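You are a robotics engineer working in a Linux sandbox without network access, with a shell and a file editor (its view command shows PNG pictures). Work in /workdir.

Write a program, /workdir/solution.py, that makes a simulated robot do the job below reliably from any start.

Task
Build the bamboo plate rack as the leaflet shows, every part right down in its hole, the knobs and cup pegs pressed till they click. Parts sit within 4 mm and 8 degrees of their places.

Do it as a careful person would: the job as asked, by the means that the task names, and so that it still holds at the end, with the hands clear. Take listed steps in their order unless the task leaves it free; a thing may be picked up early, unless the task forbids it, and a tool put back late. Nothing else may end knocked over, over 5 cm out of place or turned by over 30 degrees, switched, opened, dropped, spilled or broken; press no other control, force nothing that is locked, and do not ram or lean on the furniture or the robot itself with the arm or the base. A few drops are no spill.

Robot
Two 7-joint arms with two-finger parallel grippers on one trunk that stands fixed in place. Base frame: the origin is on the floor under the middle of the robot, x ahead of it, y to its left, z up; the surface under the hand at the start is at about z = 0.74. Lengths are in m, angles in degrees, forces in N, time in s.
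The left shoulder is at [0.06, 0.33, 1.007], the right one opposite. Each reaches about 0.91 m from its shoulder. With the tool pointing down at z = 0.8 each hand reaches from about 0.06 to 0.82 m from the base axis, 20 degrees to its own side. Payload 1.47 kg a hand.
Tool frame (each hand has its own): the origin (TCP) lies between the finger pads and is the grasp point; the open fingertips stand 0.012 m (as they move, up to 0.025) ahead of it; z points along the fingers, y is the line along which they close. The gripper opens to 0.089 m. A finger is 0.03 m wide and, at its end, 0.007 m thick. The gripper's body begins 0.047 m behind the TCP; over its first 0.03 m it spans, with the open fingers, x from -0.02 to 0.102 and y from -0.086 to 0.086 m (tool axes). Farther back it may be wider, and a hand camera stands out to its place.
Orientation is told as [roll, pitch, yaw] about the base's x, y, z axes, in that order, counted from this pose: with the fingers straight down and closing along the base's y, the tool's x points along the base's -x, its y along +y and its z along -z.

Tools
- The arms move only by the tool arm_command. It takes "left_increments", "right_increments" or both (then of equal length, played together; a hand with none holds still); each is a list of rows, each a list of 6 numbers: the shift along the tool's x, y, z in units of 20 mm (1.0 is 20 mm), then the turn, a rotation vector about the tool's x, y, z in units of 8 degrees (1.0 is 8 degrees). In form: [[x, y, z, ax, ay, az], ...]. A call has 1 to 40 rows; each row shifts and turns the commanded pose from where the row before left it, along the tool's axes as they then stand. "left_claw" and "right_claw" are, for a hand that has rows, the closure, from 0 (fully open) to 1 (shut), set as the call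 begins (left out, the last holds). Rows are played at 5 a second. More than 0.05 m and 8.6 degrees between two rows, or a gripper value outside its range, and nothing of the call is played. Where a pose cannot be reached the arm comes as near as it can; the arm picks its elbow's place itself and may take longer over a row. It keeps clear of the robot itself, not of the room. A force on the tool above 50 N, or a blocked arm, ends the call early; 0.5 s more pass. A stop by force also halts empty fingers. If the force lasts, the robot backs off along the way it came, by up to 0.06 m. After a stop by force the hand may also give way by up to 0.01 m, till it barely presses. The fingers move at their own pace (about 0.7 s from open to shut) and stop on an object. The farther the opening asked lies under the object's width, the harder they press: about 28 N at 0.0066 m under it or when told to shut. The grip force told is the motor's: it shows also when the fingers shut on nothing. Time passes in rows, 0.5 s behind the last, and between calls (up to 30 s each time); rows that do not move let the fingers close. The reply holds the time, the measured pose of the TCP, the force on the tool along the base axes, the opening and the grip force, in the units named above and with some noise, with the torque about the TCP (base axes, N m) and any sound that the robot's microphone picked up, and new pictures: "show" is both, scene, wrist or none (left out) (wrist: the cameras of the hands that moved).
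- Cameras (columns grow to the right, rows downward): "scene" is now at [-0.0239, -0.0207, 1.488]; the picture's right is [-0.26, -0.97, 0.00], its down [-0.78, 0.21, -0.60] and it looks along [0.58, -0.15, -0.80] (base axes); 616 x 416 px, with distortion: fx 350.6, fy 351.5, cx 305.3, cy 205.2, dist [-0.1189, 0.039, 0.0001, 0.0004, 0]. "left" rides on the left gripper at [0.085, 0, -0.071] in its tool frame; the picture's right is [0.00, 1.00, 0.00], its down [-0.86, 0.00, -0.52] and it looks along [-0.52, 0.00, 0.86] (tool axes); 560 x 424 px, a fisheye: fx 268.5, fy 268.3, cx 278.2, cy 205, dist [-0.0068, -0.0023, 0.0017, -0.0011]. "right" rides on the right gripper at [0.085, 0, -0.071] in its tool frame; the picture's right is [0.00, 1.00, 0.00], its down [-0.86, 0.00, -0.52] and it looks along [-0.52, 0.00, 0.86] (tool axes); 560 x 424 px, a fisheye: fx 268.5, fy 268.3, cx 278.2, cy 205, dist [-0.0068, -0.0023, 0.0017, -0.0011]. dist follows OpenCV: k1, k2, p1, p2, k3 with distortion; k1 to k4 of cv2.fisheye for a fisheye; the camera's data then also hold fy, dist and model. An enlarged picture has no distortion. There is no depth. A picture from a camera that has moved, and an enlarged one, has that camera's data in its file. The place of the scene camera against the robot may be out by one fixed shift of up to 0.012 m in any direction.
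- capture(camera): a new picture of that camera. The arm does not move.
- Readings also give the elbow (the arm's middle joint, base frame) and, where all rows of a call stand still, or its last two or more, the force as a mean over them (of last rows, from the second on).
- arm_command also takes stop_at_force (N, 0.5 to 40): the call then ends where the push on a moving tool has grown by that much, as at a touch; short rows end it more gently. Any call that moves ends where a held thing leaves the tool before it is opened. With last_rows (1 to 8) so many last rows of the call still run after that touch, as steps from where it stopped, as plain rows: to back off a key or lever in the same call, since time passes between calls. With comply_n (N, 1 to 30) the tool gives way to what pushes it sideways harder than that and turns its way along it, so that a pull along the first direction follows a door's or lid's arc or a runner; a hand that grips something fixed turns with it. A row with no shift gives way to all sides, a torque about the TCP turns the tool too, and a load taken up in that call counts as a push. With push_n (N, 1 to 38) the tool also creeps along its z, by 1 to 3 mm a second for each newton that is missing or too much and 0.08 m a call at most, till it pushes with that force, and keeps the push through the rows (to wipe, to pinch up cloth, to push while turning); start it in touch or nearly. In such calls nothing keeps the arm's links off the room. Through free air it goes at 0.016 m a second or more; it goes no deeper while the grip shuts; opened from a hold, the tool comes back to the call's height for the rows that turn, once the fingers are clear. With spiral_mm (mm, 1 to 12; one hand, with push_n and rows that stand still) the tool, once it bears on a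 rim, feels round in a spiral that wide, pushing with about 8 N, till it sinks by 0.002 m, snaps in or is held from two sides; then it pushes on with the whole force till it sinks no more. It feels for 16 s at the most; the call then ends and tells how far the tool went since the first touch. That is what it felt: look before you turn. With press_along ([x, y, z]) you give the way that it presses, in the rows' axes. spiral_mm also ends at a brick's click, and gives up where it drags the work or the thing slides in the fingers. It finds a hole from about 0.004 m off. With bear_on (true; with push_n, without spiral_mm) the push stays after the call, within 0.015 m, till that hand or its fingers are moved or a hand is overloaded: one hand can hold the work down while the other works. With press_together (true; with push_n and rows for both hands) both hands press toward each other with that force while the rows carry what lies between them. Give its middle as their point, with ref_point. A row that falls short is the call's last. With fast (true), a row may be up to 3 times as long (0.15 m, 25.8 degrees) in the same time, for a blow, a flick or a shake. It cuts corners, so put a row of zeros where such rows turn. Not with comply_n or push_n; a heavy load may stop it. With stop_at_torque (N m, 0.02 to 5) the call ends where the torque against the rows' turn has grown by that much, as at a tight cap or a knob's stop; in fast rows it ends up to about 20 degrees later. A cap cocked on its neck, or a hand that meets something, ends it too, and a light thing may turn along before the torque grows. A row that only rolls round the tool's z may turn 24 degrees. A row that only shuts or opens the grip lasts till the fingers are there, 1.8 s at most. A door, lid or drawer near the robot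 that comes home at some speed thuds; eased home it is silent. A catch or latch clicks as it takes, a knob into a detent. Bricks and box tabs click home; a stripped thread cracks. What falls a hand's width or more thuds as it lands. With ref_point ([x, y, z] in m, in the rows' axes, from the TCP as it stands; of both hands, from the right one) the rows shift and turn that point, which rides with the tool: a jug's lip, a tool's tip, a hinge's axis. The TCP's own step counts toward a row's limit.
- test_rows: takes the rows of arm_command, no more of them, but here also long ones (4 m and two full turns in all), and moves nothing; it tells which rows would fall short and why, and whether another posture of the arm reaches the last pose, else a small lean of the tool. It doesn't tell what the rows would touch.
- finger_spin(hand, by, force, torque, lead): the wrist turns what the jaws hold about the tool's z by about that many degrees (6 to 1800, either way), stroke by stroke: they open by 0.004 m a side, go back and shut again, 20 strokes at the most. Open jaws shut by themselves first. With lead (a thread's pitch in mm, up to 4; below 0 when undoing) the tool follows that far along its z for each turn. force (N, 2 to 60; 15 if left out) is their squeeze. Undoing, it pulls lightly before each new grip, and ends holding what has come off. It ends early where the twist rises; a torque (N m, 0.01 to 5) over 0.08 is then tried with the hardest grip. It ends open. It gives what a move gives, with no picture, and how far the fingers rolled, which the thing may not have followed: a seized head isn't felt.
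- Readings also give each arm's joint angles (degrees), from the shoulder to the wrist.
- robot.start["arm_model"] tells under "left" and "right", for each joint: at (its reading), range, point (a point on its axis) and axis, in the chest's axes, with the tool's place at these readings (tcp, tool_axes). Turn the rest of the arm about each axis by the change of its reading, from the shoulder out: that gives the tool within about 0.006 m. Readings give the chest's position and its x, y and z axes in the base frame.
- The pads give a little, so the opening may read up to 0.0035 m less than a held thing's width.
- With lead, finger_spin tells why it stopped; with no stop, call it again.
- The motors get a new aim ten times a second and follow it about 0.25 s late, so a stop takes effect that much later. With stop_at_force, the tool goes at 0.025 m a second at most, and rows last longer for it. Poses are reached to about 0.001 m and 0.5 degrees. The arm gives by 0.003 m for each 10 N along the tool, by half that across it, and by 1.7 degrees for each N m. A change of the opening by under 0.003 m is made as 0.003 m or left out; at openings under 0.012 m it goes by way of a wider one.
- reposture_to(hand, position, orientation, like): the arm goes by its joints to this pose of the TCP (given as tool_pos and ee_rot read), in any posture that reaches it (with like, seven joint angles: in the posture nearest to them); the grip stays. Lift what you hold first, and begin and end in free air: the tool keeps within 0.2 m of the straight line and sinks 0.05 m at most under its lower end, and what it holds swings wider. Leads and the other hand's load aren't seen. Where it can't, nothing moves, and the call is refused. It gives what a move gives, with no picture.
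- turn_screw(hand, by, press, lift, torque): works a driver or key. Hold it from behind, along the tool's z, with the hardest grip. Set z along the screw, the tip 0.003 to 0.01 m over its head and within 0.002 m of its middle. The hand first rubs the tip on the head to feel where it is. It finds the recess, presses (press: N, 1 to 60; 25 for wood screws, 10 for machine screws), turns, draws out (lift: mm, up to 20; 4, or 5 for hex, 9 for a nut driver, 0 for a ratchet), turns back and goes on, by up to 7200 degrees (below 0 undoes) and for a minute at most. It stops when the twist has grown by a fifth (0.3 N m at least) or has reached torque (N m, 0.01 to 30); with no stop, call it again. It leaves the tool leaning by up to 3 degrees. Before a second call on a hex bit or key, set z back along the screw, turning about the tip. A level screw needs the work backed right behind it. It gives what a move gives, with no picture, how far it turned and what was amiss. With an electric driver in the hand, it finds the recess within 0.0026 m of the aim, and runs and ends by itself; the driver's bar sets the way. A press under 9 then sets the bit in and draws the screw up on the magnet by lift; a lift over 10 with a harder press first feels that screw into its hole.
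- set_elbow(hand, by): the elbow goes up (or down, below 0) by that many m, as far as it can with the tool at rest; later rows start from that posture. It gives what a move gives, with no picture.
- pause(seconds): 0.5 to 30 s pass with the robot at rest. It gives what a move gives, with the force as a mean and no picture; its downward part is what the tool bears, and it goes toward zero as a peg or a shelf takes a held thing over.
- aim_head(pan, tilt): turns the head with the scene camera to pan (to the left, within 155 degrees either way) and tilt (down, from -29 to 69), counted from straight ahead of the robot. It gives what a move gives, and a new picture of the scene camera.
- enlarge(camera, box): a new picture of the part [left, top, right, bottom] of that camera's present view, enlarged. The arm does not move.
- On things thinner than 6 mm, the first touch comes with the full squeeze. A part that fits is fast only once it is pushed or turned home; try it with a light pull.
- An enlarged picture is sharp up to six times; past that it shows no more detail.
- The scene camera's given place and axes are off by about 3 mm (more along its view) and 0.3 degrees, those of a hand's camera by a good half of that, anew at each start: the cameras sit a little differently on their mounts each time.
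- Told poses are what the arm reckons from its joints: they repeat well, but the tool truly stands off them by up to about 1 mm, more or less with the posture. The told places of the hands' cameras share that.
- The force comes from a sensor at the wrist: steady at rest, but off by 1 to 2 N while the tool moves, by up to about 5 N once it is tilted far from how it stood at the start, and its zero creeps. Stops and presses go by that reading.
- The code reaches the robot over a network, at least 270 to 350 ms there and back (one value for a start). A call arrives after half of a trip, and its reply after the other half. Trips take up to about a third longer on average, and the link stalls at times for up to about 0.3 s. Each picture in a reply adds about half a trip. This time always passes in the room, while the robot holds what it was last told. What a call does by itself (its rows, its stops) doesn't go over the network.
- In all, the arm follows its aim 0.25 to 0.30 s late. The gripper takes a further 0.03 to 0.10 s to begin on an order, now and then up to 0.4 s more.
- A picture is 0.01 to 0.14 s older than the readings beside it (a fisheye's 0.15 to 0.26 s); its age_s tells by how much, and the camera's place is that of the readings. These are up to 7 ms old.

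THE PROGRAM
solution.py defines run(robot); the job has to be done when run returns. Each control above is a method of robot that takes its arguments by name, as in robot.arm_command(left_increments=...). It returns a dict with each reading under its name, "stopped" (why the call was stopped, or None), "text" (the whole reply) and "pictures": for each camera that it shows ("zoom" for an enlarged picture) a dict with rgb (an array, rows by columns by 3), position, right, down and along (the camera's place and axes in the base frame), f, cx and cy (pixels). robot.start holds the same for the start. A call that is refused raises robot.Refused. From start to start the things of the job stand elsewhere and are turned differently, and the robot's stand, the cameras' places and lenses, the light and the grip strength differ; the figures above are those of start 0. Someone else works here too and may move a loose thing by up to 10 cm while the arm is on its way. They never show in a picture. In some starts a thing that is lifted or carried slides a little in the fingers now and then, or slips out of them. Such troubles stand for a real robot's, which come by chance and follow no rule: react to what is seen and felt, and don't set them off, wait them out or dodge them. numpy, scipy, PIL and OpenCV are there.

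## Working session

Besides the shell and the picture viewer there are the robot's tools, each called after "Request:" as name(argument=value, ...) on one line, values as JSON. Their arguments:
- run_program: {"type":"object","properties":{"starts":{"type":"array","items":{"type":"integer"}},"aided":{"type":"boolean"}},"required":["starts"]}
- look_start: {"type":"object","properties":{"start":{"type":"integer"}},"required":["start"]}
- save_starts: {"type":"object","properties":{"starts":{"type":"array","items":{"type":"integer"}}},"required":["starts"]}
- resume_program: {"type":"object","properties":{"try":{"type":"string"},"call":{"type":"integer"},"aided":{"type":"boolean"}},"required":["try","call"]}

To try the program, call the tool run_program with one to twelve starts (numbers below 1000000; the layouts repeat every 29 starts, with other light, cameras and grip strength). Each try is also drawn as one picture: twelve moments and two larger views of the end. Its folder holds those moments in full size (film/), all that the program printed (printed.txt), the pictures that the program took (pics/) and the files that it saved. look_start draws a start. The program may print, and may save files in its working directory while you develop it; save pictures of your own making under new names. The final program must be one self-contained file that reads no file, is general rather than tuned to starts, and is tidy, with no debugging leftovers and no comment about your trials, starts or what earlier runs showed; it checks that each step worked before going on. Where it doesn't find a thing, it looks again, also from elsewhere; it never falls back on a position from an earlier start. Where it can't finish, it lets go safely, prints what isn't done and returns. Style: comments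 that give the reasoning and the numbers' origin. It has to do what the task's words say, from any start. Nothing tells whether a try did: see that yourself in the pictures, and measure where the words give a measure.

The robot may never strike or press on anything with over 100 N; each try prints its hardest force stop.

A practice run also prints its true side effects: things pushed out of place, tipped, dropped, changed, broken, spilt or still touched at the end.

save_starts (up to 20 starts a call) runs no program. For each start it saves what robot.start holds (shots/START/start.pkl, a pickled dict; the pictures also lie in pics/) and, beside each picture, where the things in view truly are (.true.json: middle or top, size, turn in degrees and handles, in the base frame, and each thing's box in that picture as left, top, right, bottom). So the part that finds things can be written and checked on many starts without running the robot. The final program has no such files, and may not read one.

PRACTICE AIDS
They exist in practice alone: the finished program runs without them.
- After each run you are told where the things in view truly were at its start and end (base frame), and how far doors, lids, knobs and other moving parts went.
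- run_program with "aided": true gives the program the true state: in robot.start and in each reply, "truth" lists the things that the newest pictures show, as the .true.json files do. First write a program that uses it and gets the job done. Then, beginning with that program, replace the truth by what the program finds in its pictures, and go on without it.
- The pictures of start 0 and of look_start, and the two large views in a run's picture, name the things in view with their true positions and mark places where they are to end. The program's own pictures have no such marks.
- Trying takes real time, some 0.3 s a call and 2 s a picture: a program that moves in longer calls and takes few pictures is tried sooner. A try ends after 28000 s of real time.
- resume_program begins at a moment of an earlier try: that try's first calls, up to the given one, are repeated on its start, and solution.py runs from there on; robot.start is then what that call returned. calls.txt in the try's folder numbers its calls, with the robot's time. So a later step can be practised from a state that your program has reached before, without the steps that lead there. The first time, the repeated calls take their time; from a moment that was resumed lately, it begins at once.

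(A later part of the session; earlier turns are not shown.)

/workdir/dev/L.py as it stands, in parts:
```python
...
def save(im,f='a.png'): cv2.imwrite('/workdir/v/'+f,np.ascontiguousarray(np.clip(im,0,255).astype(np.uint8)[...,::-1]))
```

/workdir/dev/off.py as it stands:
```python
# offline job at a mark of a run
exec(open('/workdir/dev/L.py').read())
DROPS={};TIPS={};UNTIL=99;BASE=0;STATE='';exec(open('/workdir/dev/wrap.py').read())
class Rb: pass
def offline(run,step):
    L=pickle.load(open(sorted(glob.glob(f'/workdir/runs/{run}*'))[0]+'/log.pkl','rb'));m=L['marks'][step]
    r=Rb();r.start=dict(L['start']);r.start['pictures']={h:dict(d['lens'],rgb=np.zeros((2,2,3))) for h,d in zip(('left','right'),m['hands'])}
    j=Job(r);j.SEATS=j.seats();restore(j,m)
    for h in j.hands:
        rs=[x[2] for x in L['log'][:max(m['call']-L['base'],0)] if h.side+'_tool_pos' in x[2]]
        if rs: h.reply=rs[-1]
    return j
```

View /tmp/m98.png

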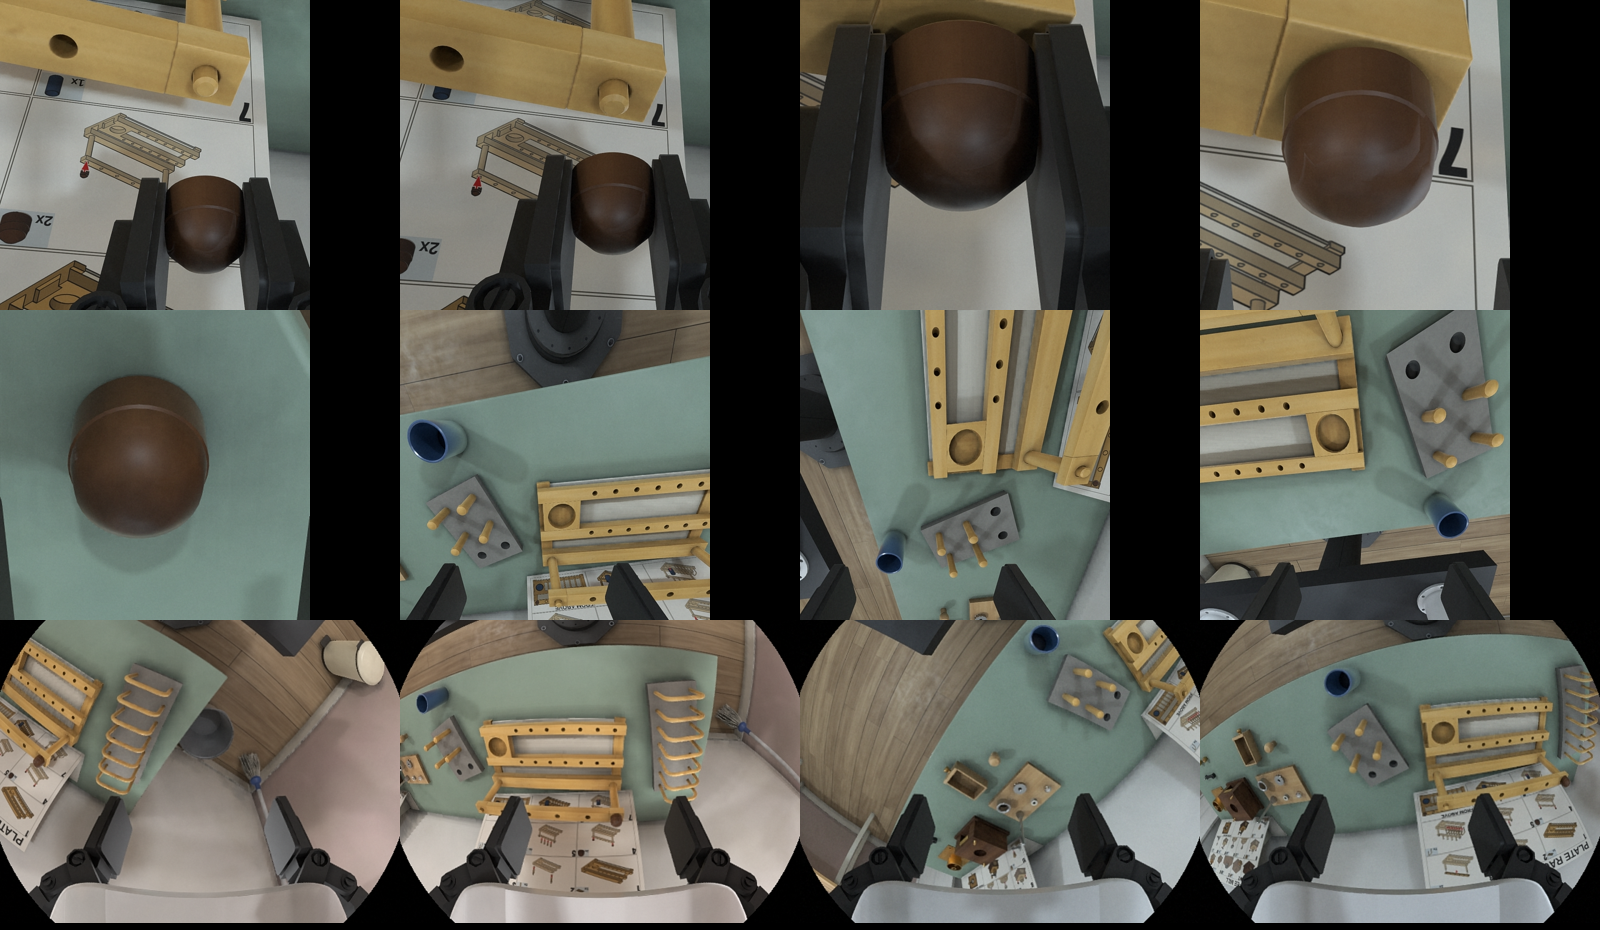

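```bash
cd /workdir && cat dev/wrap.py; cat build.py; cat runs/049_start98/pics/183_zoom.json
```

```text
# ---- development harness (not part of the final program) ----
import pickle, re, os, base64, zlib, sys, traceback
class Logged:
    def __init__(self, robot):
        self.robot, self.start, self.log = robot, robot.start, []
        self.Refused = robot.Refused; self.held = []; self.hands = []
        self.trace = open('trace.txt', 'w')
    def note(self, *a):
        print(*a, file=self.trace, flush=True)
    def __getattr__(self, name):
        def call(**k):
            r = getattr(self.robot, name)(**k)
            self.log.append((name, k, r)); self.held.append([None if h.load is None else (h.load.kind.name, h.held) for h in self.hands])
            side = 'left' if 'left_increments' in k or k.get('hand') == 'left' or k.get('camera') == 'left' else 'right'
            extra = [l for l in r['text'].split('\n') if not re.match(r'(left_|right_|time_s|chest|head pan|\w+ joints allow)', l)]
            o = {a: b for a, b in k.items() if not a.endswith('increments') and a not in ('position', 'orientation', 'like', 'hand')}
            if name in ('arm_command', 'reposture_to', 'pause', 'set_elbow'):
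                self.note('%d t=%.1f %s n=%d' % (len(self.log) + BASE, r['time_s'], side[0], len(k.get(side + '_increments', []))), r[side + '_tool_pos'], r[side + '_ee_rot'], 'F', r[side + '_force'], 'w', r[side + '_width'], r[side + '_gripper_force'],
                          {a[-8:]: (round(b, 2) if isinstance(b, float) else b) for a, b in o.items()}, 'J', r[side + '_joint angles'], re.sub(r'the force on the tool changed.*?got', '', ' '.join(extra))[:260])
            else:
                self.note(len(self.log) + BASE, name, o, ' '.join(extra)[:200] if name == 'test_rows' else '')
            return r
        return call
def overlay(fit,view=None,scale=1):
    view=view or fit.views[-1]
    im=np.clip(view.rgb,0,255).astype(np.uint8).copy()
    im=cv2.resize(im,None,fx=scale,fy=scale,interpolation=cv2.INTER_CUBIC) if scale!=1 else im
    _,px,_,_=fit.outline(view)
    for u,v in (px+0.5)*scale-0.5: cv2.circle(im,(int(round(u*16)),int(round(v*16))),12,(255,0,0),-1,cv2.LINE_AA,4)
    for vw,_,m,_ in fit.matches:
        if vw is view:
            for u,v in (m+0.5)*scale-0.5: cv2.circle(im,(int(round(u*16)),int(round(v*16))),12,(0,255,255),-1,cv2.LINE_AA,4)
    return im
def fmt(c): return '[%.2f %.2f %.2f | %.2f %.2f %.2f]'%(*(c[:3]/MM),*(c[3:]/DEG))
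KINDS = {k.name: k for k in (POSTS, PEGS, KNOBS, POTS, RAILS, HOOPS)}
def snapshot(job):
    def thing(t):
        d = {k: v for k, v in t.__dict__.items() if k not in ('balls', 'finder', 'misses')}
        d['kind'] = t.kind and t.kind.name; d['parent'] = None if t.parent is None else job.things.index(t.parent)
        if t.kind: d['seat'] = next((i for i, s in enumerate(job.SEATS) if s is t.seat), None)
        return d
    return dict(ground=job.ground, things=[thing(t) for t in job.things], hands=[dict(aim=h.aim, correction=h.correction, claw=h.claw, lens=h.lens, mount=h.mount) for h in job.hands])
def restore(job, s):
    job.add = lambda thing, views: (setattr(thing, "local", pose(*np.random.rand(3))), job.things.append(thing)); job.wide_views = lambda *a: []
    for h in job.hands: h.swing = lambda *a: None
    job.survey(); del job.add, job.wide_views
    for h in job.hands: del h.swing
    for t, d in zip(job.things, s['things']):
        t.local = d['local']; t.parent = None if d['parent'] is None else job.things[d['parent']]
        if t.kind:
            t.astray = d.get('astray', False); t.sunk = d['sunk']; t.seat = job.SEATS[d['seat']] if d.get('seat') is not None else (job.SEATS[0]._replace() if d.get('seated') else None)
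    for h, d in zip(job.hands, s['hands']): h.__dict__.update(d)
    if len(s['things']) < len(job.things): job.things.pop(); job.find_bounds()
    job.ground = s['ground'] if 'ground' in s else ConvexHull(np.vstack([apply(t.pose, t.balls[:, :3])[:, :2] for t in job.things if t is not job.leaflet])).equations
plain_run = run
def some_drops(*sets):
    def choose(robot):
        rng = np.random.default_rng(int(abs(robot.start['right_tool_pos'][1]) * 1e4) + sets[0][0])
        return {k: rng.uniform(0.1, 0.9) for k in sets[rng.integers(len(sets))]}
    return choose
def lift_drops(*sets):
    def choose(robot):
        rng = np.random.default_rng(int(abs(robot.start['right_tool_pos'][1]) * 1e4) + sets[0][0])
        return {k: -rng.uniform(0.2, 1) for k in sets[rng.integers(len(sets))]}
    return choose
def run(robot):
    import time
    global Job
    state = pickle.loads(zlib.decompress(base64.b64decode(STATE))) if STATE else None
    if state: robot.start['pictures'] = {h: dict(d['lens'], rgb=np.zeros((2, 2, 3))) for h, d in zip(('left', 'right'), state['hands'])}
    if state: robot.start['arm_model'] = state['arm_model']
    tips = dict(TIPS); R = Logged(robot); marks = {}; count = [0]; stats = []; falls = []; drops = dict(DROPS(robot) if callable(DROPS) else DROPS)
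    init = Fit.__init__
    def show(self, who, t=0):
        count[0] += 1; name = 'fit_%03d_%d_%s' % (len(R.log) + BASE, count[0], who)
        R.note('   ', name, self.shape.look, fmt(self.change), 'sup %.2f sw %.2f n=%d' % (self.support, self.swell / MM, sum(len(m[1]) for m in self.matches)))
        cv2.imwrite(name + '.jpg', overlay(self)[::-1, ::-1, ::-1], [cv2.IMWRITE_JPEG_QUALITY, 88])
    recent = []
    def logged_fit(self, *a, **k):
        init(self, *a, **k); f = sys._getframe(1); who = f.f_code.co_name
        if who.startswith('<'): who = f.f_back.f_code.co_name
        if who in ('fit_in_hand', 'fit_fallen'): recent.append(self)
        else: show(self, who)
        if who == 'stands' and self.support < 0.55: print('  stands %.2f' % self.support)
    Fit.__init__ = logged_fit
    arrive, spiral, press = Hand.arrive, Hand.spiral, Hand.press
    def logged_arrive(self, g):
        m = untwist(inv(g) @ self.now)
        if np.linalg.norm(m[:3]) > 1.2 * MM: R.note('      miss', fmt(m))
        arrive(self, g)
    def logged_spiral(self, w):
        z, t = self.now[2, 3], self.reply['time_s']; spiral(self, w)
        stats.append('sp%s%.0f/%.0fs' % (self.load.name[-4:] if self.load else '', (z - self.now[2, 3]) / MM, self.reply['time_s'] - t))
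    Hand.arrive, Hand.spiral = logged_arrive, logged_spiral
    Plain = Job
    class Dev(Plain):
        def __init__(self, robot):
            Plain.__init__(self, robot); R.hands = self.hands; self.SEATS = Plain.seats(self)
        def seats(self): return self.SEATS
        def survey(self):
            if state and not hasattr(self, 'restoring'):
                self.restoring = True; restore(self, state)
                if 'slip' in state:
                    h, kind, held, at = state['slip']
                    for hand in self.hands: hand.aim = hand.now
                    part = min((t for t in self.things if t.name == kind and t.seat is None), key=lambda t: np.linalg.norm(t.pose[:2, 3] - at[:2]))
                    hand = self.hands[h]; hand.claw = 1.0
                    if state.get('hold'): hand.load, hand.held, hand.width, hand.source = part, held, part.kind.grips[0].width, moved(part.pose, z=part.sunk + 15 * MM)
                    else: part.come_loose(hand.now @ held); self.find_fallen(part)
            else: Plain.survey(self)
        def fit_in_hand(self, hand, views, floor=0.0):
            old = hand.held; del recent[:]
            def aside(hand, why):
                T = views[-1].told @ inv(hand.mount); k = int(np.argmin([np.abs(f.pose - T @ hand.held).max() for f in recent]))
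                show(recent[k], 'hand%d' % k); stats.append('tipped'); Plain.set_aside(self, hand, why)
            self.set_aside = aside
            try: Plain.fit_in_hand(self, hand, views, floor)
            finally: del self.set_aside
            T = views[-1].told @ inv(hand.mount); k = int(np.argmin([np.abs(f.pose - T @ hand.held).max() for f in recent]))
            show(recent[k], 'hand%d' % k); mid = [0, 0, hand.load.kind.shape.height / 2]
            d = (apply(hand.held, mid) - apply(old, mid)) / MM; R.note('      held change', np.round(d, 1), 'plain sup %.2f' % recent[0].support)
            if np.abs(d).max() > 2.5: stats.append('slid%s%s' % (hand.load.name[-4:], str(np.round(d).astype(int).tolist()).replace(' ', '')))
        def fit_fallen(self, part, views, region):
            del recent[:]; best = Plain.fit_fallen(self, part, views, region); mid = [0, 0, part.kind.shape.height / 2]
            def d(f): return '%s lean %.0f c%s s%.2f' % (np.round(apply(f.pose, mid), 4).tolist(), lean_of(f.pose) / DEG, [int(100 * f.contrast(v)) for v in views], f.support)
            R.note('   fallen', recent.index(best), d(best))
            near = sorted(R.log[-1][2].get('truth') or [], key=lambda t: np.linalg.norm(t['centre'] - apply(best.pose, mid)))[:1]
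            R.note('   truth', [(t['name'], t['centre'], t['tilt']) for t in near])
            ims = []
            for v in views:
                u, w = np.clip(v.project(apply(best.pose, mid)), 0, 559).astype(int); h = 280 if part.kind is RAILS else 130
                ims.append(cv2.resize(np.pad(overlay(best, v), ((h, h), (h, h), (0, 0)))[w:w + 2 * h, u:u + 2 * h], (400, 400)))
            cv2.imwrite('fallen_%03d.jpg' % (len(R.log) + BASE), np.hstack(ims)[..., ::-1])
            falls.append(dict(call=len(R.log) + BASE, state=snapshot(self), part=self.things.index(part), region=region, pose=best.pose))
            stats.append('f%s%.0f' % (part.name[-4:], lean_of(best.pose) / DEG) if best.support > 0.65 else 'f?')
            return best
        def plan_righting(self, part, seat):
            found = Plain.plan_righting(self, part, seat)
            if not found: return R.note('   righting: none')
            plan, stop = found
            R.note('   righting', plan.hand.side, 'cost %.1f' % plan.cost, 'lean at take %.0f' % (lean_of(part.pose @ plan.turn @ plan.grip.pose @ inv(tool())) / DEG), 'stop', np.round(stop[:3, 3], 3), '%.0f' % (lean_of(stop) / DEG))
            return plan, stop
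        def aim_at_seat(self, hand, seat, turn):
            share = drops.pop(next(i for i, s in enumerate(self.SEATS) if s is seat), None)
            if share is not None:
                goal = moved(seat.parent.pose @ seat.local @ turn @ inv(hand.held), z=seat.kind.depth + seat.kind.hover + 25 * MM)
                other = self.left if hand is self.right else self.right
                if np.linalg.norm((other.aim - self.rest(other))[:3, 3]) > 0.02: self.go(other, self.rest(other))
                stops = self.route(hand, goal, hand.opening)
                if share < 0:
                    hand.move(moved(hand.aim, z=-share * (stops[0][0] - hand.aim)[2, 3] + MM)); self.dropping(hand, [STILL] * 3, 6)
                hand.move(stops[0][0])
                at = share * (len(stops) - 1); i = min(int(at), len(stops) - 2)
                for stop in stops[1:i + 1]: hand.swing(*stop)
                joints = stops[i][1] + (at - i) * (stops[i + 1][1] - stops[i][1]); hand.swing(hand.arm.forward(joints)[0], joints)
                self.dropping(hand, hand.rows([moved(hand.aim, *(stops[i + 1][0] - stops[i][0])[:3, 3] * 0.1)], 20 * MM) + [STILL] * 2, 12)
            if getattr(self, 'last', None) is seat: stats.append('again' + seat.kind.name[-4:])
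            self.last = seat; Plain.aim_at_seat(self, hand, seat, turn)
        def put(self, hand, seat):
            tip = tips.pop(next(i for i, s in enumerate(self.SEATS) if s is seat), None)
            if tip == 'a': stats.append('aside'); self.set_aside(hand, 'is handed over')
            if tip: hand.held = pose(z=20 * MM, pitch=tip * DEG) @ pose(z=-20 * MM) @ hand.held
            return Plain.put(self, hand, seat)
        def dropping(self, hand, rows, by):
            R.arm_command(**{hand.side + '_increments': rows, hand.side + '_claw': 1 - (hand.width + by * MM) / WIDE_OPEN})
            hand.play([STILL] * 3)
        def push_home(self, part):
            if part.kind is not KNOBS: stats.append('push' + part.name[-4:])
            Plain.push_home(self, part)
        def find_again(self, thing, near=True):
            old = thing.pose; found = Plain.find_again(self, thing, near); print('  found', found, thing.name, np.round((thing.pose - old)[:2, 3] / MM)); return found
        def persist(self, action, *a, **kw):
            if kw: return Plain.persist(self, action, *a, **kw)
            if action.__name__ == 'calibrate':
                if not state:
                    Plain.persist(self, action, *a); R.note('correction', a[0].side, fmt(untwist(a[0].correction)))
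                return
            k = next(i for i, s in enumerate(self.SEATS) if s is a[0])
            if state and k < state['step']: return
            marks[k] = dict(snapshot(self), call=len(R.log) + BASE, step=k)
            if k >= UNTIL: return
            R.note('==== step', k, a[0].kind.name, 'call', len(R.log) + BASE)
            dropped = k in drops; n = len(stats)
            try:
                Plain.persist(self, action, *a)
                if dropped: stats.append('OK%d' % k)
            except Trouble as e:
                if not dropped or k < 3: raise
                stats.append('LOST%d' % k); print('  lost:', e)
                for h in self.hands:
                    if h.load: self.put_back(h)
                for t in self.things:
                    if t.astray: t.astray, t.seat, t.pose = False, self.SEATS[0]._replace(), moved(t.pose, z=-5 * (bottom(t.pose, t.balls) > 0.79))
    Job = Dev; tinit = Trouble.__init__
    def logged_trouble(self, *a):
        tinit(self, *a); R.note('!!!! TROUBLE', a[0])
        if 'truth' in robot.start: R.capture(camera='scene')
    Trouble.__init__ = logged_trouble
    globals()['print'] = lambda *a, **k: None if str(a[0]).startswith('Trying') and DROPS else __import__('builtins').print(*a, **k)
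    try:
        plain_run(R)
    except Exception:
        print(traceback.format_exc().strip().split('\n')[-1][-200:]); R.note(traceback.format_exc())
    finally:
        print(' '.join(stats), 't=%.0f' % max(h.reply['time_s'] for h in R.hands))
        Fit.__init__, Hand.arrive, Hand.spiral, Job, Trouble.__init__ = init, arrive, spiral, Plain, tinit
        for n, k, r in R.log:
            for p in r.get('pictures', {}).values(): p['rgb'] = cv2.imencode('.jpg', np.asarray(p['rgb'], np.uint8), [cv2.IMWRITE_JPEG_QUALITY, 96])[1]
        pickle.dump(dict(start=robot.start, log=R.log, held=R.held, marks=marks, falls=falls, base=BASE, state=state, jpg=True), open('log.pkl', 'wb'))
"""build.py [until] [run step] -> development solution.py;  build.py final -> the plain program"""
import sys,pickle,base64,zlib,glob
src=''.join(open(f).read() for f in sorted(glob.glob('/workdir/src/*.py')))
a=sys.argv[1:]
if a[:1]==['final']:
    open('/workdir/solution.py','w').write(src);sys.exit()
until=int(a[0]) if a else 99;state='';base=0
if len(a)>1:
    run=sorted(glob.glob(f'/workdir/runs/{a[1]}*'))[0]
    L=pickle.load(open(run+'/log.pkl','rb'));m=L['marks'][int(a[2])];base=m['call'];m['arm_model']=L['start'].get('arm_model') or pickle.load(open('/workdir/shots/0/start.pkl','rb'))['arm_model']
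    if 'ground' not in m:
        exec(open('/workdir/dev/off.py').read(),g:={});m['ground']=g['offline'](a[1],min(L['marks'])).ground
    slip=int(__import__('os').environ.get('SLIP',0))
    if slip:
        import numpy as np
        i=slip-L['base']-1
        while not any(L['held'][i]): i-=1
        h=0 if L['held'][i][0] else 1;kind,held=L['held'][i][h];side=('left','right')[h]
        while L['held'][i-1][h]: i-=1
        m['hold']=bool(__import__('os').environ.get('HOLD'));m['slip']=(h,kind,held,L['log'][i-1][2][side+'_tool_pos']);base=slip
    state=base64.b64encode(zlib.compress(pickle.dumps(m))).decode();print('resume',run.split('/')[-1],'call',base)
open('/workdir/solution.py','w').write(src+f'\nUNTIL={until}\nBASE={base}\nSTATE={state!r}\n'+open('/workdir/dev/wrap.py').read()+f'\nTIPS={__import__("os").environ.get("TIPS","{}")}\nDROPS={__import__("os").environ.get("DROPS","{}")}\n')
{"position": [0.3417, -0.1737, 1.0914], "right": [0.1453, 0.9893, 0.0013], "down": [0.847, -0.1252, 0.5167], "along": [0.5114, -0.074, -0.8562], "f": 333.9, "cx": 239.5, "cy": 405.9, "age_s": 0.216}
```

```bash
cd /workdir && python3 - <<'E'
from PIL import Image, ImageDraw
import glob
ds=sorted(glob.glob('runs/049_start*'),key=lambda d:int(d.split('start')[1]))
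print(Image.open(glob.glob(ds[0]+'/film/11_*.png')[0]).size)
W=Image.new('RGB',(4*480,3*360))
for i,d in enumerate(ds):
    im=Image.open(glob.glob(d+'/film/11_*.png')[0]).convert('RGB')
    w,h=im.size
    im=im.crop((int(w*.18),int(h*.28),int(w*.68),int(h*.28+w*.375))).resize((480,360),Image.LANCZOS)
    ImageDraw.Draw(im).text((5,5),d.split('_')[1],fill=(255,0,0))
    W.paste(im,((i%4)*480,(i//4)*360))
W.save('/tmp/ends49.png')
E
```

```text
(640, 400)
```

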